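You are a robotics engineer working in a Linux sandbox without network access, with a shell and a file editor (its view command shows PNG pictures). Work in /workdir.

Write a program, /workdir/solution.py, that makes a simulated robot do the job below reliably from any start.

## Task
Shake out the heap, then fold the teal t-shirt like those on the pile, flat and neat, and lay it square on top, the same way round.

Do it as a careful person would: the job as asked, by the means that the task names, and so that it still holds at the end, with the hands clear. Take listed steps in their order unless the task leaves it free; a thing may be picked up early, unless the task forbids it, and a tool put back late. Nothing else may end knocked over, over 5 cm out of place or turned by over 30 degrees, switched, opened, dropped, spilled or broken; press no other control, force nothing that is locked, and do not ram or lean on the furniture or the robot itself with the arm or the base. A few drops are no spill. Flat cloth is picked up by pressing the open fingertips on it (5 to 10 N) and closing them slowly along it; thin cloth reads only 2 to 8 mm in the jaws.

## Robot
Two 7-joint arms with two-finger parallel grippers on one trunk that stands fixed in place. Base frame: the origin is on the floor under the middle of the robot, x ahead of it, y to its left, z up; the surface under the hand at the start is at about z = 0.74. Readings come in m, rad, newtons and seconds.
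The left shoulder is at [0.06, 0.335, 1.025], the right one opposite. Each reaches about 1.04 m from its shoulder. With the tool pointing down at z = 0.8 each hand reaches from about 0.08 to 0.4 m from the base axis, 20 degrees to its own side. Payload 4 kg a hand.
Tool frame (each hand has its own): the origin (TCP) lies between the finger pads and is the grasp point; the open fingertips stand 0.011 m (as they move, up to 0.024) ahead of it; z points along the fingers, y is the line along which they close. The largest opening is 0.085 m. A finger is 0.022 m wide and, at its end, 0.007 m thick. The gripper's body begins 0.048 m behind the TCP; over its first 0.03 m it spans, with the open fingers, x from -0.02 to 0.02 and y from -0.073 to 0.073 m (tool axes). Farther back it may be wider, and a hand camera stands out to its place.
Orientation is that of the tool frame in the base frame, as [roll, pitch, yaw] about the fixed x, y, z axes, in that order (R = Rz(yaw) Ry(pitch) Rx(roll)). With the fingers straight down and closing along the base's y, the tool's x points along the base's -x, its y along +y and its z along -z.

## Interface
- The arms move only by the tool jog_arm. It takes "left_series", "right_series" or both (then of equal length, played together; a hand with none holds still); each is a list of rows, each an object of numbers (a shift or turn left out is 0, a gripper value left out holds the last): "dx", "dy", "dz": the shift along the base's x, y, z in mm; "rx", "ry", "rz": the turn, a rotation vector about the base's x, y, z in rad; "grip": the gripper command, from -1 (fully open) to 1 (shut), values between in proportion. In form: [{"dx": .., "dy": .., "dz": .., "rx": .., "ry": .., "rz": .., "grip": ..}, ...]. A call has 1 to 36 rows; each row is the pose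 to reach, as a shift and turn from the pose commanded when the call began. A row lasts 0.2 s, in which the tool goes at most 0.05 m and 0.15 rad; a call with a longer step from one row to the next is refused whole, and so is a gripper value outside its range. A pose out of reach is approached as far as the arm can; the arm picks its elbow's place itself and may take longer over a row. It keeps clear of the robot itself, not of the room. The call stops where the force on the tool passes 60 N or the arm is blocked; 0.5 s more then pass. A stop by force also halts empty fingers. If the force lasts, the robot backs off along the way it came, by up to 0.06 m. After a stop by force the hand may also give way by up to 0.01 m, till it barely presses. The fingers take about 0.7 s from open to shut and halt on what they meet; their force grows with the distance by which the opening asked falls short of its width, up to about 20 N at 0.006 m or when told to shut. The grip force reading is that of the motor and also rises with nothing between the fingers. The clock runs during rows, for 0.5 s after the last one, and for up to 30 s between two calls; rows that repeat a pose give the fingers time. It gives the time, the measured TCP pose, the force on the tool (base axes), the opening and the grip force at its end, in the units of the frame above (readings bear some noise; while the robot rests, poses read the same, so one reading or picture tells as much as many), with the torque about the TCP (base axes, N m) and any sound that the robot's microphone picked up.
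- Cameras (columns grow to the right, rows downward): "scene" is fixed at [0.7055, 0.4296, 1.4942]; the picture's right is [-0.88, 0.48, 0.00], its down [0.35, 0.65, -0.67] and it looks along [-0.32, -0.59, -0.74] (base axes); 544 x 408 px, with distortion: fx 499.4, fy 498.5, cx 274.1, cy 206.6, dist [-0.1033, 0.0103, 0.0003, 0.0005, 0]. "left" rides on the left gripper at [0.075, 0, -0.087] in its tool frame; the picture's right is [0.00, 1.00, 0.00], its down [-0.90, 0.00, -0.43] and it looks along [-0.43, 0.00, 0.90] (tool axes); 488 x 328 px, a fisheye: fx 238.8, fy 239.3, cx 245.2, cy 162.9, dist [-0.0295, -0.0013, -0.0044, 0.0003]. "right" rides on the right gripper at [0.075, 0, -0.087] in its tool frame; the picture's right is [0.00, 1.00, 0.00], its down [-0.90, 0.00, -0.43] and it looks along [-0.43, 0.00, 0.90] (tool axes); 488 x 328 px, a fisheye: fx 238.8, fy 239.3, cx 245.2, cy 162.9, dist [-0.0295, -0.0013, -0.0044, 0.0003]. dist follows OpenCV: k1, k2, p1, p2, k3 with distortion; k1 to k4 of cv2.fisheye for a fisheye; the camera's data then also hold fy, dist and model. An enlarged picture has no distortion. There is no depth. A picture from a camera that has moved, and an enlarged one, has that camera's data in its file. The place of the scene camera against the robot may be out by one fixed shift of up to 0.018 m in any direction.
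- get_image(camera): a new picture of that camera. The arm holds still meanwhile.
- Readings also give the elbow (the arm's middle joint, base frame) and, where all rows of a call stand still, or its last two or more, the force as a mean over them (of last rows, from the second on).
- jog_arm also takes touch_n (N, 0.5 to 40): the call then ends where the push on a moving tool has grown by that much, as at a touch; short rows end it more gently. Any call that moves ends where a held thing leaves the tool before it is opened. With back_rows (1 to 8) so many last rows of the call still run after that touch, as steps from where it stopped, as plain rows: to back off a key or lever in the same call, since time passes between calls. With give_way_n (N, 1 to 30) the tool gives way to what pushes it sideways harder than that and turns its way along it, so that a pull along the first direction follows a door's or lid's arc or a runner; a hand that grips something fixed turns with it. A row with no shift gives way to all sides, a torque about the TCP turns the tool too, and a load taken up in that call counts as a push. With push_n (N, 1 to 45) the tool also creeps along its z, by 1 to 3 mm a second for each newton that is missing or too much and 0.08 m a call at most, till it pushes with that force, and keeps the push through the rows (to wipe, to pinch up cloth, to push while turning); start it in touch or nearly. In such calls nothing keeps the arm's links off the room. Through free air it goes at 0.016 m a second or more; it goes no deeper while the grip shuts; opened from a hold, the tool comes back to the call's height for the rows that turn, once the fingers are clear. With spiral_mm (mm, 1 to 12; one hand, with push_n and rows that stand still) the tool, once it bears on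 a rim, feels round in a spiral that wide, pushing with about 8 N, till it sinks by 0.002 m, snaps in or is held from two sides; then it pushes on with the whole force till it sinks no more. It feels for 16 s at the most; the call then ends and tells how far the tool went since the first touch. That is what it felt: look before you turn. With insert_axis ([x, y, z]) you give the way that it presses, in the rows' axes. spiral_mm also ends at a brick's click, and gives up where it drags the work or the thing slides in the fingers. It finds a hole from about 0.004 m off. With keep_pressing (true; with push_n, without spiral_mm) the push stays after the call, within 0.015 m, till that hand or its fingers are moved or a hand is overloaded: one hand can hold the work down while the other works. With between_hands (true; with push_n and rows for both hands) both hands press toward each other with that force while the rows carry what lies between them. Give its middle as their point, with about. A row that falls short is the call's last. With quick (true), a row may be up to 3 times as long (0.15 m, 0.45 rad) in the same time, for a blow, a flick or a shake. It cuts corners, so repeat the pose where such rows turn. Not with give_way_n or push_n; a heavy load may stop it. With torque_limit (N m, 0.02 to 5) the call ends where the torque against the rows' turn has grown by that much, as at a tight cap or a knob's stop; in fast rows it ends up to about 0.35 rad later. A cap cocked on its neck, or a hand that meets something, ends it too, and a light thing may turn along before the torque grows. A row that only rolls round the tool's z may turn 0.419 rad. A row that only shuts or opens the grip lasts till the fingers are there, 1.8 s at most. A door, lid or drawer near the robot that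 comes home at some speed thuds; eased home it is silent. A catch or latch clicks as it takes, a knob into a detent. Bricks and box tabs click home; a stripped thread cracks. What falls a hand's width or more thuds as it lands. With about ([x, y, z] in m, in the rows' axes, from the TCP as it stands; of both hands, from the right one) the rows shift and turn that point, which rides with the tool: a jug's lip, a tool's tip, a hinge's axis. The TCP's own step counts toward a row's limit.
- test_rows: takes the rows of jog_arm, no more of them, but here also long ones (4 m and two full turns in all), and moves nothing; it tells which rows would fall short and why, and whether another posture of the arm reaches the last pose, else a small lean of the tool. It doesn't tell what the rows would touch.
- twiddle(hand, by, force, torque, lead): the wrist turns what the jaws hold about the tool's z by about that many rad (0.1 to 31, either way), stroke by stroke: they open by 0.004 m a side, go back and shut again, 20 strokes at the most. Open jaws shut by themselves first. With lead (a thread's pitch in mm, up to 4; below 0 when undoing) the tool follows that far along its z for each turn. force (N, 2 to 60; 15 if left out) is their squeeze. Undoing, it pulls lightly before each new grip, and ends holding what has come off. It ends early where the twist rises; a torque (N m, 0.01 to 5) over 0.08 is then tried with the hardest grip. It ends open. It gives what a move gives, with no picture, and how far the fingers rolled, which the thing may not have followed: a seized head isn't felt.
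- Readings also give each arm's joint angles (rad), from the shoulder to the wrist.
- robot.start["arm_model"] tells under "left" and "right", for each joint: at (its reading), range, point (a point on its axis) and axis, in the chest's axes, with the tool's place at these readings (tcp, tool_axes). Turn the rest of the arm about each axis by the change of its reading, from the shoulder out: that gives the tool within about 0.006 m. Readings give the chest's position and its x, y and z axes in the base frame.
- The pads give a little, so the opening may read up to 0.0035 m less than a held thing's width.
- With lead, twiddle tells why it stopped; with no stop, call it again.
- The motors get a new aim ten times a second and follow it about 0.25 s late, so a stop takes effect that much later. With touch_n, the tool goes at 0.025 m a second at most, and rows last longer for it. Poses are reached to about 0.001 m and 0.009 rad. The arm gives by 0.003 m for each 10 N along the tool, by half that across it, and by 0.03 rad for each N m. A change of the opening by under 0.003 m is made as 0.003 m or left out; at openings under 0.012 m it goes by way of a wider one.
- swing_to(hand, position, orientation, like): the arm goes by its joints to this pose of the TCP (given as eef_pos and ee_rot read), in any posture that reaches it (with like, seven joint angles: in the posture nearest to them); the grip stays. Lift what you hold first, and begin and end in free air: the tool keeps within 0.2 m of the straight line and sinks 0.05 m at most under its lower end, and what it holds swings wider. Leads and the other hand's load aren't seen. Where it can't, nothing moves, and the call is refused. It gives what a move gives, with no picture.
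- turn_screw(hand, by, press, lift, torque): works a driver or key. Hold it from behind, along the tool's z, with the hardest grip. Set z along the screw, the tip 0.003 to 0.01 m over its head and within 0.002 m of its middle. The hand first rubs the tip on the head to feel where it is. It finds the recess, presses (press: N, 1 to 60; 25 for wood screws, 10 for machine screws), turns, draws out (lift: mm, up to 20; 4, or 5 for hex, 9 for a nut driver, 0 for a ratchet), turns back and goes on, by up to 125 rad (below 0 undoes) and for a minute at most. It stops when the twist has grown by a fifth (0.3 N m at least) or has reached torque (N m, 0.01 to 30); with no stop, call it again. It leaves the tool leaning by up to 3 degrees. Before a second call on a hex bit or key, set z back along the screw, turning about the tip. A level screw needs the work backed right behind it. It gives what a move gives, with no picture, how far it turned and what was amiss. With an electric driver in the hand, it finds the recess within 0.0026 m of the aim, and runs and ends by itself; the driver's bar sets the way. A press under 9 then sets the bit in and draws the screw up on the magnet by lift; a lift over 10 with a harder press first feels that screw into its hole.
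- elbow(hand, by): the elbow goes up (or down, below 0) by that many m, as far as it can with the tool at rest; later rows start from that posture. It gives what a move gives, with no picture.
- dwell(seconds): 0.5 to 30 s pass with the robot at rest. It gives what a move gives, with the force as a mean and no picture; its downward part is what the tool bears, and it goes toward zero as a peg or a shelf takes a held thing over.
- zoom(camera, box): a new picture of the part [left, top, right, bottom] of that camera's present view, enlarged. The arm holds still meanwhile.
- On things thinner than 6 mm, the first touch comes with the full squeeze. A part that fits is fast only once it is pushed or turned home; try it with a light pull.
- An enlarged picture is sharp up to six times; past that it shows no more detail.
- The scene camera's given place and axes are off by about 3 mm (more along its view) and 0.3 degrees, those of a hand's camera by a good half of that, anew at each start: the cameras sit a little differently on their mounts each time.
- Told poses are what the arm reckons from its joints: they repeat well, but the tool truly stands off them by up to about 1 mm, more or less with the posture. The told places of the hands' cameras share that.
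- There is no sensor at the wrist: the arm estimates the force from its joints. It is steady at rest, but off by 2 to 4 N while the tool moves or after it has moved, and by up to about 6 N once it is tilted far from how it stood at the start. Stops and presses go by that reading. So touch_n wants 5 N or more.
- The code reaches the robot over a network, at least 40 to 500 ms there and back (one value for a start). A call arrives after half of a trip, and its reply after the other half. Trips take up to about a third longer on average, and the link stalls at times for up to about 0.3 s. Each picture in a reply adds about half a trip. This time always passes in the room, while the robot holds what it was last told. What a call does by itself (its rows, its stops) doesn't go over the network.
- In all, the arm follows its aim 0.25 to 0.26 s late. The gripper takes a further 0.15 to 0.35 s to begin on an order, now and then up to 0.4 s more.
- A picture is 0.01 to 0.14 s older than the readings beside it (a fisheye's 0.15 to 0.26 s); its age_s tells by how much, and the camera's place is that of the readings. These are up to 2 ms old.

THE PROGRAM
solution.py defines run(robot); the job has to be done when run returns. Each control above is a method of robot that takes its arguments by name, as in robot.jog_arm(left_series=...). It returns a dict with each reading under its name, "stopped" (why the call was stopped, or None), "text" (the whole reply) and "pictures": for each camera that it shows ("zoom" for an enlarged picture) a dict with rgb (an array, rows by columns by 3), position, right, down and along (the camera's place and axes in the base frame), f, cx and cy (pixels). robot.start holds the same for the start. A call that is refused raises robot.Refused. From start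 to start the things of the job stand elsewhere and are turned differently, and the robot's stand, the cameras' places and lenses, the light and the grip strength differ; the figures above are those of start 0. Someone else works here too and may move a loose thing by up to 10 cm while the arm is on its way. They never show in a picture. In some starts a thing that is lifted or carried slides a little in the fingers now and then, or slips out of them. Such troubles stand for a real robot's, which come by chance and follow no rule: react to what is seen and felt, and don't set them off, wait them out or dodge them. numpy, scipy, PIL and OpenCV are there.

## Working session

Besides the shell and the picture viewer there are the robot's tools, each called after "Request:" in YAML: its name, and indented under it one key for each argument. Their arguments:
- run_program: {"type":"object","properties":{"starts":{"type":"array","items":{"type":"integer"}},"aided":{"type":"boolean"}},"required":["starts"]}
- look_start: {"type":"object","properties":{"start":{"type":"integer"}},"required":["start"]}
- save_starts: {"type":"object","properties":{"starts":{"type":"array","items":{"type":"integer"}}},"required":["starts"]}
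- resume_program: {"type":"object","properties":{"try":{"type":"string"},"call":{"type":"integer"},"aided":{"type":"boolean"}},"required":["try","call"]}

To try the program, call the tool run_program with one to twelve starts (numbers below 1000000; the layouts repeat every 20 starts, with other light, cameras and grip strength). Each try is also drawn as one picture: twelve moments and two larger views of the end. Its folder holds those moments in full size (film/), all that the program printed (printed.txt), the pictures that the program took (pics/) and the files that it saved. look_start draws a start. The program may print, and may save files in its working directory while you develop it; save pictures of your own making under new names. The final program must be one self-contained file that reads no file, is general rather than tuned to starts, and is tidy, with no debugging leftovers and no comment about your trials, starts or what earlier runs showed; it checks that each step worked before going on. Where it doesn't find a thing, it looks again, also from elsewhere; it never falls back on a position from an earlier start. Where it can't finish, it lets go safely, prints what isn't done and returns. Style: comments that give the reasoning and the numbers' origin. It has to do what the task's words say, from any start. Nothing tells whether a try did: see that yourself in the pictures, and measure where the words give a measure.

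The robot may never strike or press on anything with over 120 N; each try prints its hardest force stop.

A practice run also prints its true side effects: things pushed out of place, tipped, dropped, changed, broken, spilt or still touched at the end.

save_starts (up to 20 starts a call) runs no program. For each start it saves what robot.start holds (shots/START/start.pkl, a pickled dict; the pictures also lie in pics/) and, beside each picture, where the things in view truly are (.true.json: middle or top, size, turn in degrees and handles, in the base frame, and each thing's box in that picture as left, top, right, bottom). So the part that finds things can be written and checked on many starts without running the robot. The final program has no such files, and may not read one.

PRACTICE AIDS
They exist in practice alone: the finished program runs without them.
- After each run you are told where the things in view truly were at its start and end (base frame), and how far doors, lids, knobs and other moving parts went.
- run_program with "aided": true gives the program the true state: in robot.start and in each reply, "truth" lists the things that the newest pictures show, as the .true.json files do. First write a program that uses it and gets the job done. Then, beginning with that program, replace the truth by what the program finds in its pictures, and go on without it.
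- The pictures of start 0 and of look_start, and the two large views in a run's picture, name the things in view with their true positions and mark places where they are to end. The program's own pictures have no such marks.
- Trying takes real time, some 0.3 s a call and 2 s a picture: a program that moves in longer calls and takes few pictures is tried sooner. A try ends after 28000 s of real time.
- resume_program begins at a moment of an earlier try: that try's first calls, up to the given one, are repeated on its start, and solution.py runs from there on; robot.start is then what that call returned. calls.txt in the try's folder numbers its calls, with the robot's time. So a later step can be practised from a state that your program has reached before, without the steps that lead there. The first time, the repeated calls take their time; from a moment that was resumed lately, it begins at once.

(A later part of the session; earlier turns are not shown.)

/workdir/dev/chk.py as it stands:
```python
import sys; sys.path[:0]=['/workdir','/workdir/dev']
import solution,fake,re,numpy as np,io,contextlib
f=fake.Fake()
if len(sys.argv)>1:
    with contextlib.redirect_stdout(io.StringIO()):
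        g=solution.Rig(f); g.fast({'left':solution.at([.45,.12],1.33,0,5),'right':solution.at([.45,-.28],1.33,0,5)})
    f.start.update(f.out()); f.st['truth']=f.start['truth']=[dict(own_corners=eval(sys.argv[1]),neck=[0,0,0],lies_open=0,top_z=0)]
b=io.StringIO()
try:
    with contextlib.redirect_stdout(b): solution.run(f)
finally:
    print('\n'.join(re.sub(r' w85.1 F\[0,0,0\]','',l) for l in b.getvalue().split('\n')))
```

```bash
cd /workdir; cat dev/m1.py; cat dev/hooks.py; cat dev/variants.py; ls; cat /tmp/chk.py
```

```text
"""Shake out a heaped t-shirt, fold it like those on the pile and lay it on top.

1. Shake out: the shirt is shaken by one end, then by the end that hangs lowest,
   and is then stretched between both hands, shaken and laid down.
2. Spread: it is taken up by two corners and laid down again until it lies flat
   and face down with its collar toward the robot; face up, it is turned over.
3. Fold: both sides go in, then the collar half goes over the hem half, so that
   collar and print lie on top and point away from the robot, as on the pile.
4. Stack: the packet is lifted by its fold and laid on the pile, print over print.

Each step is checked in the pictures or by the opening of the jaws. Cloth can't
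be nudged into shape, so a fold that went wrong is shaken out and made anew.
Lengths are in m and angles in degrees, in the base frame.
"""
import cv2
import numpy as np
from scipy import ndimage as ndi
from scipy.spatial.transform import Rotation as Rot

# The robot, from its description and its arm model.
HANDS = L, R = 'left', 'right'
SIDE = {L: 1, R: -1}
OTHER = {L: R, R: L}
SHOULDER = {h: np.array([.06, .335 * SIDE[h], 1.025]) for h in HANDS}
UPPER_ARM, FOREARM = .421, .314
TIP = .023                # the shut fingertips stand this far ahead of the TCP
HAND = .3095 + TIP        # from the wrist to the fingertips
OPEN = .085

# The workplace: the table spans x = 0.21 to 1.03 and ends at y = 0.19 on the left.
TABLE = .739
PILE_TOP = TABLE + .04    # two folded shirts of 0.02 each
LEFT_LIMIT = .175         # up to here a fingertip still has the table under it

# The shirt is 0.68 long and 0.46 wide. Its chest bears a yellow drop with a white
# band below. Folded, it reaches this far from the middle of the drop: down to the
# fold, up to the tips of the collar and to either side.
NEAR, COLLAR, HALF = -.115, .23, .135
BAND = -.069
TOLERANCE = .025          # what the task allows in size and at the edges

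rad = np.radians


class Miss(Exception):
    """A step did not do what it should."""


def unit(degrees):
    return np.array([np.cos(rad(degrees)), np.sin(rad(degrees))])


def bearing(d):
    return np.degrees(np.arctan2(d[1], d[0]))


def across(d):
    return np.array([-d[1], d[0]])


def length(v):
    return np.linalg.norm(v, axis=-1)


def norm(v):
    return v / length(v)


def wrap(degrees):
    return (degrees + 180) % 360 - 180


class Frame:
    """Axes on the table: a runs along `ahead`, b to the left of it."""

    def __init__(self, origin, ahead):
        self.origin, self.ahead, self.left, self.yaw = origin, ahead, across(ahead), bearing(ahead)

    def at(self, a, b):
        return self.origin + np.multiply.outer(a, self.ahead) + np.multiply.outer(b, self.left)

    def local(self, xy):
        return (xy - self.origin) @ self.ahead, (xy - self.origin) @ self.left

    def shifted(self, a, b):
        return Frame(self.at(a, b), self.ahead)


# ---------------------------------------------------------------- seeing
# There is no depth, but all that matters lies at a known height. So pictures are
# redrawn as maps of a level plane, with cells about as fine as the cameras' pixels.

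RES = .002
GRID = np.stack(np.meshgrid(np.arange(1.1, .1, -RES), np.arange(.36, -1., -RES), indexing='ij'), -1)


def to_cell(xy):
    return ((GRID[0, 0] - xy) / RES)[..., ::-1]


def project(cam, points):
    """Pixels of a hand's fisheye; its image circle ends 1.25 rad off the axis."""
    d = points - np.asarray(cam['position'])
    x, y, z = (d @ np.asarray(cam[k]) for k in ('right', 'down', 'along'))
    r = np.hypot(x, y) + 1e-12
    angle = np.arctan2(r, z)
    scale = angle * np.polyval([*cam['dist'][::-1], 1], angle ** 2) / r
    uv = np.stack([cam['f'] * x * scale + cam['cx'], cam['fy'] * y * scale + cam['cy']], -1)
    return np.where(angle[..., None] < 1.25, uv, -1e3).astype(np.float32)


def tealness(im):
    """About 0 on the grey table and 0.2 on the shirt, whatever the brightness."""
    return (np.minimum(im[..., 1], im[..., 2]) - im[..., 0]) / (im.sum(-1) + 15)


def top_view(cam, z):
    """The map at height z, with the colours scaled so that the table is grey 170."""
    uv = project(cam, np.dstack([GRID, np.full(GRID.shape[:2], z)]))
    im = cv2.remap(cam['rgb'], uv[..., 0], uv[..., 1], cv2.INTER_LINEAR)
    im = cv2.GaussianBlur(im.astype(np.float32), (0, 0), .8)
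    table = im[(abs(GRID[..., 0] - .62) < .38) & (GRID[..., 1] < LEFT_LIMIT) & (im.sum(-1) > 120)]
    table = table[tealness(table) < .04]
    return im * (170 / np.median(table, axis=0)).astype(np.float32) if len(table) else im


def read(im, xy):
    return ndi.map_coordinates(im.astype(np.float32), np.moveaxis(to_cell(xy)[..., ::-1], -1, 0), order=1)


def fill(polygon):
    m = np.zeros(GRID.shape[:2], np.uint8)
    return cv2.fillPoly(m, [np.round(to_cell(polygon) * 8).astype(np.int32)], 1, shift=3) > 0


def area(m):
    return m.sum() * RES ** 2


def blobs(m, least):
    """The connected parts of a mask with at least that area, the largest first."""
    labels, _ = ndi.label(m)
    size = np.bincount(labels.ravel())[1:] * RES ** 2
    return [labels == i + 1 for i in np.argsort(-size) if size[i] >= least]


def find_drops(im):
    """Yellow spots with teal all round them, and that ring. A whole drop covers
    0.005 m2; a tenth of it is enough to tell the front of the shirt."""
    teal = tealness(im)
    yellow = (im[..., 1] - im[..., 2]) / (im.sum(-1) + 15)
    found = []
    for m in blobs((yellow > .055) & (teal < .01), .0004):
        if area(m) < .008:
            ring = ndi.binary_dilation(m, iterations=6) & ~ndi.binary_dilation(m, iterations=3)
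            if (teal[ring] > .05).mean() > .7:
                found.append((m, ring))
    return found


def find_prints(im):
    """A frame for each whole print: at the drop, with `ahead` toward the collar."""
    teal = tealness(im)
    found = []
    for m, ring in find_drops(im):
        drop = GRID[m].mean(0)
        pale = (np.clip(im[..., 0] / np.median(im[ring][:, 0]) - 1.1, 0, 1)
                * np.clip(1 - teal / np.median(teal[ring]), 0, 1))
        # The band is a pale line, 0.16 long, with teal on both sides of it.
        frames = [Frame(drop, unit(a)) for a in range(0, 360, 3)]
        b = np.linspace(-.065, .065, 14)
        lines = np.array([[f.at(a, b) for a in (BAND, BAND + .027, BAND - .029)] for f in frames])
        score = read(pale, lines).mean(-1) @ [1, -.5, -.5]
        if score.max() < .4 or area(m) < .002:
            continue
        # Its long axis gives the turn. It also gives the place along the shirt,
        # for the thin point of the drop fades more or less with the light.
        frame = frames[np.argmax(score)]
        white = (pale > .4) & ~ndi.binary_dilation(m, iterations=3)
        for _ in range(2):
            a, b = frame.local(GRID)
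            band = GRID[white & (abs(a - BAND) < .025) & (abs(b) < .095)]
            ahead = np.linalg.eigh(np.cov(band.T))[1][:, 0]
            frame = Frame(drop, ahead * np.sign(ahead @ frame.ahead))
            frame = frame.shifted(frame.local(band.mean(0))[0] - BAND, 0)
        found.append(frame)
    return found


def rectangle(frame, margin):
    """The corners of the folded shirt whose print has that frame."""
    a = np.array([COLLAR + margin, NEAR - margin]).repeat(2)
    return frame.at(a, (HALF + margin) * np.array([1, -1, -1, 1]))


def cloth_mask(cams, pile, heaped=False):
    """The loose shirt, or None. A camera has no say where the black fingers or the
    pile (of the same teal) hide the table. A heap stands above the plane and each
    camera draws it to another side, so only what all agree on lies under it."""
    z = TABLE + .004
    score, seen = [], []
    for cam in cams:
        im = top_view(cam, z)
        teal = tealness(im)
        dark = (im.sum(-1) < 150) & (teal < .04)
        dark = ndi.binary_dilation(ndi.binary_opening(dark, iterations=3), iterations=5)
        eye, corners = np.asarray(cam['position']), rectangle(pile, .022)
        behind = eye[:2] + (corners - eye[:2]) * (eye[2] - z) / (eye[2] - PILE_TOP)
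        seen.append(~dark & ~fill(cv2.convexHull(np.r_[corners, behind].astype(np.float32))[:, 0]))
        level = np.median(teal[teal > .06]) if (teal > .06).any() else .2
        score.append(np.clip(teal / level, 0, 1))
    score, seen = np.array(score), np.array(seen)
    if heaped:
        cloth = np.where(seen, score, 1).min(0) * seen.any(0)
    else:
        cloth = (score * seen).sum(0) / np.maximum(seen.sum(0), 1)
    # Under a half, as the brighter table outweighs the cloth in a blurred edge.
    found = blobs(ndi.binary_opening(cloth > .38), .003)
    return ndi.binary_fill_holes(found[0]) if found else None


def outline(m):
    """The rim of a mask, counter-clockwise, with a point every 3 mm."""
    contours = cv2.findContours(m.astype(np.uint8), cv2.RETR_EXTERNAL, cv2.CHAIN_APPROX_NONE)[0]
    columns, rows = max(contours, key=len)[:, 0].T
    c = ndi.gaussian_filter1d(GRID[rows, columns], 1.2, axis=0, mode='wrap')
    if np.sum(c[:, 0] * np.roll(c[:, 1], -1) - c[:, 1] * np.roll(c[:, 0], -1)) < 0:
        c = c[::-1]
    c = np.r_[c, c[:1]]
    way = np.r_[0, np.cumsum(length(np.diff(c, axis=0)))]
    return np.stack([np.interp(np.arange(0, way[-1], .003), way, x) for x in c.T], -1)


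def edge(m, start, direction, most=.5):
    """How far the cloth reaches from each start in that direction."""
    steps = np.arange(0, most, .001)
    inside = read(m, np.asarray(start)[..., None, :] + steps[:, None] * direction) > .5
    return (inside * steps).max(-1)


def sides(m, frame, a):
    """How far the cloth reaches to the left and to the right at each a."""
    return np.array([edge(m, frame.at(a, 0), SIDE[h] * frame.left) for h in HANDS])


def ends(m, frame, b, middle=.15):
    """The a of the cloth's near and far end at each b."""
    return [middle + s * edge(m, frame.at(middle, b), s * frame.ahead, .7) for s in (-1, 1)]


def turns(c, steps):
    """How much an outline turns at each point, taken over so many points each way."""
    return wrap(bearing((np.roll(c, -steps, 0) - c).T) - bearing((c - np.roll(c, steps, 0)).T))


def between(c, i, j):
    return c[(i + np.arange((j - i) % len(c) + 1)) % len(c)]


def best(points, score):
    """The index of the best point among those that can be pinched on the table."""
    good = (points[:, 1] < LEFT_LIMIT) & (points[:, 0] > .225) & (points[:, 0] < .96)
    if not good.any():
        raise Miss('the shirt is out of reach')
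    return np.argmax(np.where(good, score, -np.inf))


def notch(way):
    """The depth of the deepest dent in a piece of outline, such as an armpit."""
    if len(way) < 3:
        return .1
    inner = way[[0, -1]] + across(norm(way[-1] - way[0]))
    hull = cv2.convexHull(np.r_[way, inner].astype(np.float32))
    return max(cv2.pointPolygonTest(hull, p.tolist(), True) for p in way)


def neighbouring_tips(m, let_go_at):
    """A shirt hung by two far-apart tips hangs down to a third corner. That corner
    and the tip joined to it by a short edge without a dent are the ends of the hem
    or of a side, so hanging the shirt by them opens it further."""
    c = outline(m)
    peak = best(c, c[:, 0] + .06 * np.clip(turns(c, 15) / 90, 0, 1))
    left, right = (best(c, c @ [-.6, side] - 9 * np.maximum(length(c - xy) - .14, 0))
                   for xy, side in zip(let_go_at, (1, -1)))
    cost = {}
    for tip, way in (left, between(c, peak, left)), (right, between(c, right, peak)):
        # The cloth lies crumpled next to where it was let go; dents there mean nothing.
        cost[tip] = length(c[peak] - c[tip]) + 8 * notch(way[way[:, 0] > let_go_at[0][0] + .09])
    return c[peak], c[min(cost, key=cost.get)]


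def find_hems(m):
    """(flaw, first corner, second corner) for each edge that looks like the hem:
    straight, about 0.45 long, with square corners and whole cloth behind it."""
    c = outline(m)
    turn = turns(c, 20)
    corners = np.flatnonzero((turn > 45) & (turn == ndi.maximum_filter1d(turn, 31, mode='wrap')))
    found = []
    for i in corners:
        for j in corners:
            width = length(c[j] - c[i])
            if not .33 < width < .5:
                continue
            hem = Frame(c[i], norm(c[j] - c[i]))
            bow = abs(hem.local(between(c, i, j))[1]).max()
            # 70 points are 0.21 up the side seam, well short of the sleeve.
            angles = np.array([wrap(bearing(c[i - 70] - c[i]) - hem.yaw),
                               wrap(hem.yaw + 180 - bearing(c[(j + 70) % len(c)] - c[j]))])
            body = hem.at(*np.meshgrid(np.linspace(.06, width - .06, 9), np.linspace(.04, .24, 6)))
            if bow < .035 and abs(angles - 92).max() < 28 and read(m, body).mean() > .9:
                found.append((abs(width - .45) / 4 + bow + abs(angles - 90).mean() / 1500, c[i], c[j]))
    return found


def corner_spot(m, corner, out, side):
    """Where to pinch a corner of the hem: 0.02 in from the hem, so that the jaws
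    have cloth to gather, and a good half finger's width in from the side."""
    near = GRID[m & (length(GRID - corner) < .12)]
    margins = .02 * out, .013 * side, .7 * (.02 * out + .013 * side)
    good = near[np.all([read(m, near + margin) > .5 for margin in margins], 0)]
    return good[best(good, good @ (1.5 * out + side))]


def tip_spot(m, tip, depth):
    """The spot that far inside a tip of the cloth, and the way inward."""
    cloth = GRID[m]
    inward = norm(cloth[length(cloth - tip) < .045].mean(0) - tip)
    return tip + depth * inward, inward


def centre_line(m, first, last):
    """A frame at the near end of the cloth, along the line midway between its sides
    as they run from `first` to `last` before its far end."""
    frame = Frame(GRID[m].mean(0), unit(0))
    for _ in range(3):
        a = np.median(ends(m, frame, np.linspace(-.1, .1, 9), 0)[1]) - np.linspace(first, last, 12)
        slope, offset = np.polyfit(a, [.5, -.5] @ sides(m, frame, a), 1)
        frame = Frame(frame.at(0, offset), norm(frame.ahead + slope * frame.left))
    return frame.shifted(ends(m, frame, np.linspace(-.11, .11, 45), 0)[0].min(), 0)


def collar_offset(m, frame):
    """The b about which collar and shoulders, at the near end, mirror best."""
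    def lopsided(shift):
        top = ends(m, frame, shift + np.linspace(-.14, .14, 57))[0]
        return np.minimum(abs(top - top[::-1]), .015).mean()

    return min(np.arange(-.04, .041, .002), key=lopsided)




# ======== practice hooks (not part of the final program)
import time, json, sys
_T0 = time.time(); _N = [0]; _LOG = open('log.txt', 'w')
def _f(v): return str(np.round(np.asarray(v, float)).astype(int).tolist()).replace(' ', '')
def _log(*a): print(*a, file=_LOG, flush=True)
def _say(*a): print(*a, flush=True); _log(*a)
class _Spy:
    def __init__(s, r): s.r = r; s.start = r.start; s.Refused = r.Refused; s.tee = None; s.last = r.start
    def __getattr__(s, name):
        def call(**k):
            _N[0] += 1; fr = sys._getframe(1); names = []
            while fr and len(names) < 4:
                if fr.f_code.co_name not in ('go', 'fast', '<listcomp>', '<dictcomp>'): names.append(fr.f_code.co_name)
                fr = fr.f_back
            res = getattr(s.r, name)(**k)
            if 'left_eef_pos' in res: s.last = res
            if name in ('jog_arm', 'swing_to'):
                extra = [l[:170] for l in res['text'].split('\n') if l and not l.startswith(('clock', 'left_', 'right_', 'chest', 'truth', 'left joints', 'right joints')) and 'stops so far' not in l]
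                _log(_N[0], name[:5], '<'.join(names[:2]), 't=%.0f/%.0f' % (res['clock'], time.time() - _T0), *['%s%s w%.1f F%.0f q%.1f,%.1f' % (h[0], _f(np.array(res[h + '_eef_pos']) * 1e3), res[h + '_width'] * 1e3, res[h + '_contact_force'][2], res[h + '_joint angles'][0], res[h + '_joint angles'][6]) for h in HANDS], extra or '')
            if name == 'jog_arm' and names[0] in SNAP: s.r.get_image(camera='scene'); _log('   snap', names[0])
            for t in res.get('truth') or []:
                if 'neck' in t and name == 'get_image': s.tee = t; json.dump(t, open('truth%03d.json' % _N[0], 'w'))
            return res
        return call
_J = [None]; _IM = [None, '']
def _mark(ps):
    if _IM[0] is None: return
    for p in ps: cv2.circle(_IM[0], tuple(np.round(to_cell(np.asarray(p[:2]))).astype(int).tolist()), 5, (255, 0, 0), 2)
    cv2.imwrite(_IM[1], _IM[0][..., ::-1])
_mask0 = cloth_mask
def cloth_mask(cams, pile, heaped=False):
    m = _mask0(cams, pile, heaped); v = [top_view(c, TABLE + .004) for c in cams]
    im = v[-1] if len(v) == 1 else np.where((v[1].sum(-1) < 150)[..., None] & (tealness(v[1]) < .04)[..., None], v[0], v[1])
    _IM[0] = np.clip(im * 1.15, 0, 255).astype(np.uint8).copy(); _IM[1] = 'look%03d.png' % _N[0]
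    if m is not None:
        cv2.polylines(_IM[0], [to_cell(outline(m)).round().astype(np.int32)], True, (255, 0, 255)); np.savez_compressed('mask%03d.npz' % _N[0], m=m)
    _mark([]); t = _J[0].arms.robot.tee
    if t: _log('   TRUE', _f(np.array(t['own_corners'] + [t['neck']])[:, :2] * 1e3), t['lies_open'])
    return m
_pinch0 = Arms.pinch
def _pinch(s, spots, *a, **k):
    if not _J[0].on_pile: _mark([v['tip'] for v in spots.values()])
    return _pinch0(s, spots, *a, **k)
Arms.pinch = _pinch
_stretch0 = Arms.stretch
def _stretch(s, *a):
    d = _stretch0(s, *a); _log('  span %.3f' % d); _STORY.append('%.0f' % (d * 1e3)); return d
Arms.stretch = _stretch
_STORY = []
def _note(s, tag, *things): _log('  ', tag, *[_f(np.asarray(t) * (1e3 if np.max(np.abs(t), initial=0) < .7 else 1)) for t in things])
Job.note = _note
def _told(name):
    f0 = getattr(Job, name)
    def f(s, *a, **k):
        _STORY.append('%s@%d' % (name, _N[0])); _log('==', name); return f0(s, *a, **k)
    setattr(Job, name, f)
for _n in 'shake_out lay_from_hem turn_over hang_by fold_side fold_over take_packet put_down take_back'.split(): _told(_n)
_fop0 = Job.check_pile
def _fop(s, slack):
    try:
        _fop0(s, slack); _say('CHECK OK')
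        if FORCE and not _FORCED: _FORCED.append(1); raise Miss('forced')
    finally:
        cam = s.cams[0]; c = project(cam, np.r_[s.pile.at(.055, 0), PILE_TOP]); x, y = int(c[0]), int(np.clip(c[1], 135, 193))
        z = s.arms.robot.zoom(camera='right', box=[x - 135, y - 135, x + 135, y + 135])['pictures']['zoom']
        A, B = np.meshgrid(np.arange(.295, -.185, -.001), np.arange(.26, -.22, -.001), indexing='ij')
        d = np.dstack([s.pile.at(A, B), np.full_like(A, PILE_TOP + .01)]) - z['position']; X, Y, Z = (d @ np.asarray(z[k]) for k in ('right', 'down', 'along'))
        im = cv2.remap(z['rgb'], (z['f'] * X / Z + z['cx']).astype(np.float32), (z['f'] * Y / Z + z['cy']).astype(np.float32), cv2.INTER_LINEAR)
        im = np.clip(im * (190 / np.median(im[:20].reshape(-1, 3), axis=0)), 0, 255).astype(np.uint8)
        for a in COLLAR, NEAR:
            for b in HALF, -HALF: cv2.drawMarker(im, (int((.26 - b) * 1e3), int((.295 - a) * 1e3)), (255, 0, 0), cv2.MARKER_CROSS, 9)
        cv2.imwrite('pile%03d.png' % _N[0], im[..., ::-1]); t = s.arms.robot.tee
        if t: _log('   TRUE', _f(np.array(s.pile.local(np.array(t['own_corners'] + [t['neck']])[:, :2])).T * 1e3), _f(np.array(s.pile.local(np.array(t['corners'])[:, :2])).T * 1e3), t['top_z'])
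Job.check_pile = _fop; _FORCED = []
_init0 = Job.__init__
def _init(s, r): _J[0] = s; _init0(s, r)
Job.__init__ = _init
_look0 = Job.look
def _look(s, *a, **k):
    if time.time() - _T0 > LIMIT + 900 * (sys._getframe(1).f_code.co_name != 'spread'): raise SystemExit
    return _look0(s, *a, **k)
Job.look = _look
_run0 = run
def run(robot):
    layout = min(STARTS, key=lambda s: length(np.array(STARTS[s]) - robot.start['right_eef_pos']))
    globals().update(VARIANTS.get(layout, {})); _say('variant', layout, VARIANTS.get(layout))
    try: _run0(_Spy(robot))
    except SystemExit: _say('time limit')
    finally: _say(*_STORY, 'calls', _N[0], 'real %.0f' % (time.time() - _T0))

STARTS = {0: [0, 0, 0]}
LIMIT = 7600; SNAP = (); FORCE = False
VARIANTS = {}
dev
geo.py
pics
runs
shots
solution.py
start0
import glob,json,re,pickle,cv2
exec(open('/workdir/dev/final.py').read())
def cam(f):
    c=json.load(open(f)); c['rgb']=cv2.imread(f.replace('.json','.png'))[...,::-1].copy(); return c
for d in sorted(glob.glob('/workdir/runs/02[35]_*')):
    piles=sorted(glob.glob(d+'/pile*.png'))
    if not piles: continue
    n=int(sorted(glob.glob(d+'/pics/*zoom.json'))[0].split('/')[-1][:3])
    R_=[f for f in sorted(glob.glob(d+'/pics/*right.json')) if int(f.split('/')[-1][:3])<=n]
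    down=[f for f in R_ if json.load(open(f))['position'][1]<-.35]
    j=Job.__new__(Job); j.pile=min(find_prints(top_view(cam(down[-2]),PILE_TOP)),key=lambda f:f.origin[1])
    c=cam(down[-1]); j.look_down=lambda xy:c
    teal=tealness(top_view(c,PILE_TOP+.008)); bl=blobs(teal>np.median(teal[fill(rectangle(j.pile,0))])/2,.0005)
    print(d[-10:],[round(area(b),4) for b in bl],end=' ')
    try: j.check_pile(0); print('      OK')
    except Miss as e: print('     ',e)
```

```bash
cd /workdir; cp dev/m2.py dev/m2_v27.py; cp dev/m3.py dev/m3_v27.py; grep -h "packet\|strip\|start\|outline\|on pile" runs/027_*/log.txt | cut -c1-220 | head -80; grep -l "Refused\|broke" runs/027_*/*.txt; grep -h -B3 -A8 "broke" runs/027_*/printed.txt | head -40
```

```text
   strip 1 2 [103,104,109,110,114,119,122,121,124,129,130] [104,105,110,111,113,114,121,124,125,128,129]
== take_packet
   packet 510 -3 [119,116] [129,125,124,126,127,127] [124,124,125,127,126,126]
   start 335 0
   outline -116 242 [130,130,129,128,133,134,134,133] [129,132,133,134,137,140,145,143]
   on pile 13 -5 -2
shake_out@7 778 hang_by@28 621 lay_from_hem@40 478 hang_by@55 571 turn_over@60 lay_from_hem@67 put_down@72 shake_out@81 777 hang_by@102 647 lay_from_hem@114 431 fold_side@127 fold_side@136 fold_over@145 take_packet@155 c
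   strip 2 -2 [114,114,112,114,120,120,122,122,126,128,130] [109,113,115,117,121,125,127,127,127,127,125]
== take_packet
   packet 2 1 [105,109] [128,125,125,128,128,129] [129,126,126,127,127,126]
   start 325 0
   outline -114 244 [132,129,129,129,132,134,135,133] [135,134,138,140,144,147,145,139]
   on pile 9 2 -2
shake_out@7 754 hang_by@28 661 lay_from_hem@40 456 hang_by@53 557 turn_over@58 lay_from_hem@65 464 hang_by@78 493 lay_from_hem@90 448 hang_by@103 535 lay_from_hem@115 479 fold_side@130 fold_side@139 fold_over@148 take_pa
   strip 2 4 [104,120,114,110,118,121,123,125,125,127,127] [109,113,115,115,119,120,122,126,126,126,126]
== take_packet
   packet 2 -1 [116,117] [130,126,127,127,130,128] [127,127,126,128,130,129]
   start 335 0
   outline -123 240 [129,128,127,128,131,134,135,134] [130,129,128,129,132,131,138,133]
   on pile 8 2 2
shake_out@7 773 hang_by@28 620 lay_from_hem@40 463 hang_by@53 487 turn_over@58 lay_from_hem@65 461 hang_by@78 596 lay_from_hem@90 479 hang_by@105 533 lay_from_hem@117 468 fold_side@132 fold_side@141 fold_over@150 take_pa
   strip 1 2 [109,110,109,110,111,114,115,116,119,122,122] [106,109,110,113,116,115,118,117,118,117,120]
== take_packet
   packet 1 -1 [119,119] [121,118,120,121,121,118] [120,119,119,120,122,125]
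   start 337 0
   outline -117 243 [128,128,130,132,132,138,142,142] [130,128,126,128,130,134,138,136]
   on pile 13 1 5
shake_out@7 746 hang_by@28 509 hang_by@40 640 hang_by@52 435 hang_by@64 719 lay_from_hem@76 446 hang_by@91 523 turn_over@96 lay_from_hem@103 476 hang_by@116 573 lay_from_hem@128 464 fold_side@143 fold_side@152 fold_over@
   strip 685 2 [115,113,112,113,117,118,120,119,118,118,117] [112,114,117,118,116,115,113,116,119,119,118]
== take_packet
   packet 654 654 [126,128] [122,121,121,120,122,119] [123,122,120,121,119,116]
   start 345 8
   outline -132 250 [130,129,133,137,144,150,154,159] [130,130,128,129,132,133,136,134]
   on pile 13 12 -209
   strip 3 8 [109,106,106,106,108,113,115,119,120,120,120] [107,111,111,109,108,114,116,119,119,119,119]
== take_packet
   packet 2 532 [117,118] [120,119,121,122,121,121] [121,120,122,121,123,120]
   start 335 9
   outline -116 242 [133,132,130,130,136,142,149,151] [127,127,125,126,130,130,130,130]
   on pile 11 11 1
shake_out@7 761 hang_by@28 723 lay_from_hem@40 475 fold_side@53 fold_side@62 fold_over@71 take_packet@81 put_down@94 take_back@96 put_down@100 shake_out@108 754 hang_by@129 699 lay_from_hem@141 469 fold_side@156 fold_sid
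   strip 555 -4 [113,115,118,120,123,127,126,128,127,127,126] [116,118,117,117,118,122,125,127,128,130,129]
== take_packet
   packet 303 1 [138,134] [130,130,129,129,129,129] [131,129,130,130,128,126]
   start 354 2
   outline -147 248 [129,132,133,136,140,145,145,144] [132,133,134,134,139,144,150,149]
   on pile 4 4 1
   strip 327 4 [111,111,113,112,114,116,120,121,121,121,122] [106,110,113,115,117,119,121,120,120,120,119]
== take_packet
   packet -1 -1 [117,115] [123,124,122,121,119,120] [126,123,121,120,120,119]
   start 334 3
   outline -121 247 [131,130,131,134,134,135,135,135] [130,129,128,132,137,140,141,137]
   on pile 8 -6 -6
shake_out@7 775 hang_by@28 403 hang_by@40 458 hang_by@52 480 turn_over@57 lay_from_hem@64 485 hang_by@77 517 lay_from_hem@89 459 fold_side@104 fold_side@113 fold_over@122 take_packet@132 put_down@145 take_back@147 put_do
   strip 2 8 [110,112,113,115,115,119,120,120,122,127,125] [109,111,112,116,120,122,123,123,123,123,120]
== take_packet
   packet 5 5 [110,107] [130,126,126,127,127,122] [128,126,123,125,129,126]
   start 326 14
   outline -119 249 [136,136,139,145,150,154,150,151] [131,131,129,132,134,135,135,135]
   on pile 12 13 1
shake_out@7 777 hang_by@28 383 hang_by@40 361 turn_over@45 lay_from_hem@52 426 hang_by@65 445 lay_from_hem@77 436 fold_side@92 fold_side@101 fold_over@110 take_packet@120 calls 133 real 4512
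   strip 1 8 [107,110,111,111,116,121,121,122,121,119,116] [110,113,114,115,115,116,116,119,120,124,121]
== take_packet
   packet -2 -3 [95,94] [123,123,122,121,123,122] [124,122,121,122,123,121]
   start 312 0
   outline -114 248 [130,130,127,127,131,133,134,132] [129,130,128,132,136,139,139,137]
   on pile 10 -7 -3
shake_out@7 767 hang_by@28 619 lay_from_hem@40 447 hang_by@53 542 turn_over@58 lay_from_hem@65 491 hang_by@78 645 lay_from_hem@90 462 fold_side@105 fold_side@114 fold_over@123 take_packet@133 calls 146 real 4597
   strip 683 0 [103,108,110,113,118,121,121,121,120,119,119] [110,111,111,108,111,115,118,120,123,124,122]
== take_packet
   packet -3 -4 [110,108] [124,120,120,122,123,123] [121,121,121,123,123,121]
   start 327 0
   outline -116 239 [130,129,127,129,132,132,134,131] [131,129,127,130,132,136,143,145]
   on pile 11 2 -2
shake_out@7 718 hang_by@28 472 hang_by@40 315 hang_by@52 287 turn_over@57 lay_from_hem@64 365 hang_by@76 607 lay_from_hem@88 465 fold_side@101 fold_side@110 fold_over@126 take_packet@136 calls 149 real 4779
   strip 1 2 [105,106,105,107,110,117,120,121,120,124,127] [104,105,104,108,113,118,121,122,123,121,124]
== take_packet
   packet 152 -1 [123,123] [125,123,123,121,125,126] [122,120,122,124,124,127]
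   start 341 0
   outline -128 241 [129,128,127,128,132,133,134,133] [130,129,127,130,135,134,147,140]
runs/027_start132/printed.txt
variant 0 None
shaking out anew: the controller broke the call off; the robot may have moved
lowering the shirt where it is: a move ended early: out of reach
shaking out anew: the fingers got no cloth
on the pile: 0.361 by 0.307 m, from 0.173 left to 0.134 right, the print 0.004 m and -1 degrees off
attempt 1: the shirt sticks out beyond the pile
time limit
shake_out@7 put_down@13 shake_out@22 699 hang_by@44 524 hang_by@56 649 hang_by@68 519 hang_by@80 put_down@86 shake_out@93 776 hang_by@114 658 hang_by@126 633 turn_over@131 lay_from_hem@138 487 hang_by@151 549 lay_from_hem@163 469 fold_side@176 fold_side@185 fold_over@194 take_packet@204 put_down@217 take_back@219 put_down@223 shake_out@231 774 calls 248 real 7696
```

```bash
cd /workdir; cat runs/02[0-7]_*/log.txt | grep " swing" | grep -o "\[\('\|\"\).*" | cut -c1-200 | sed 's/[0-9.]\+/N/g' | sort | uniq -c | sort -rn | head; cat runs/02[0-7]_*/log.txt | grep -c " swing"; sed -n 1,22p runs/027_start132/log.txt | cut -c1-260
```

```text
2231
variant 0 None
1 jog_a clear<look t=2/1 l[407,214,1115] w85.3 F-0 q-0.1,2.7 r[412,-205,1126] w85.3 F-0 q-0.3,2.6 
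2 swing swing<look t=12/9 l[407,214,1115] w85.3 F-1 q-0.1,2.7 r[340,-180,1370] w85.3 F1 q-0.8,-0.9 
3 swing swing<look t=24/18 l[340,140,1370] w85.3 F-1 q-0.4,-0.9 r[340,-180,1370] w85.3 F-1 q-0.8,-0.9 
6 swing swing<look_down t=29/28 l[340,140,1370] w85.3 F-1 q-0.4,-0.9 r[408,-654,1221] w85.3 F1 q-1.7,0.5 
   TRUE [[574,-175],[546,-160],[591,-64],[571,-97],[465,-153]] 0.11
== shake_out
8 swing swing<pinch t=35/37 l[340,140,1370] w85.3 F-1 q-0.4,-0.9 r[555,-50,922] w85.3 F1 q0.1,0.6 
9 jog_a pinch<_pinch t=39/80 l[340,140,1370] w85.3 F-0 q-0.4,-0.9 r[556,-50,769] w3.7 F3 q0.2,0.5 
10 jog_a draw_out<shake_out t=48/284 l[339,140,1370] w85.3 F0 q-0.4,-0.9 r[325,-243,951] w3.1 F-0 q-0.3,0.1 
   TRUE [[742,-116],[552,-117],[334,-261],[561,49],[432,-210]] 0.24
12 swing swing<pinch t=52/369 l[733,-110,922] w85.3 F-0 q0.5,-0.8 r[326,-242,952] w3.1 F0 q-0.3,0.1 
== put_down
14 jog_a put_down<f t=69/893 l[735,-110,766] w85.3 F-1 q0.5,-0.9 r[326,-242,952] w3.1 F0 q-0.3,0.1 
15 jog_a put_down<f t=70/915 l[735,-109,766] w85.3 F-1 q0.5,-0.9 r[325,-242,902] w3.1 F1 q-0.2,-0.1 
16 jog_a put_down<f t=72/940 l[734,-109,765] w40.1 F-1 q0.5,-1.0 r[325,-242,902] w40.5 F1 q-0.2,-0.1 
17 jog_a clear<put_down t=74/944 l[734,-110,899] w85.3 F-1 q0.5,-0.9 r[326,-242,902] w84.7 F0 q-0.2,-0.1 
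18 jog_a clear<look t=75/946 l[734,-110,899] w85.3 F-1 q0.5,-0.9 r[326,-242,902] w84.7 F0 q-0.2,-0.1 
19 swing swing<look t=78/950 l[339,140,1370] w85.3 F0 q-0.4,-0.9 r[326,-242,902] w84.7 F0 q-0.2,-0.1 
20 swing swing<look t=84/955 l[339,140,1370] w85.3 F0 q-0.4,-0.9 r[339,-180,1371] w84.7 F1 q-0.7,-0.9 
   TRUE [[746,-109],[552,-117],[347,-285],[561,49],[432,-210]] 0.26
== shake_out
```

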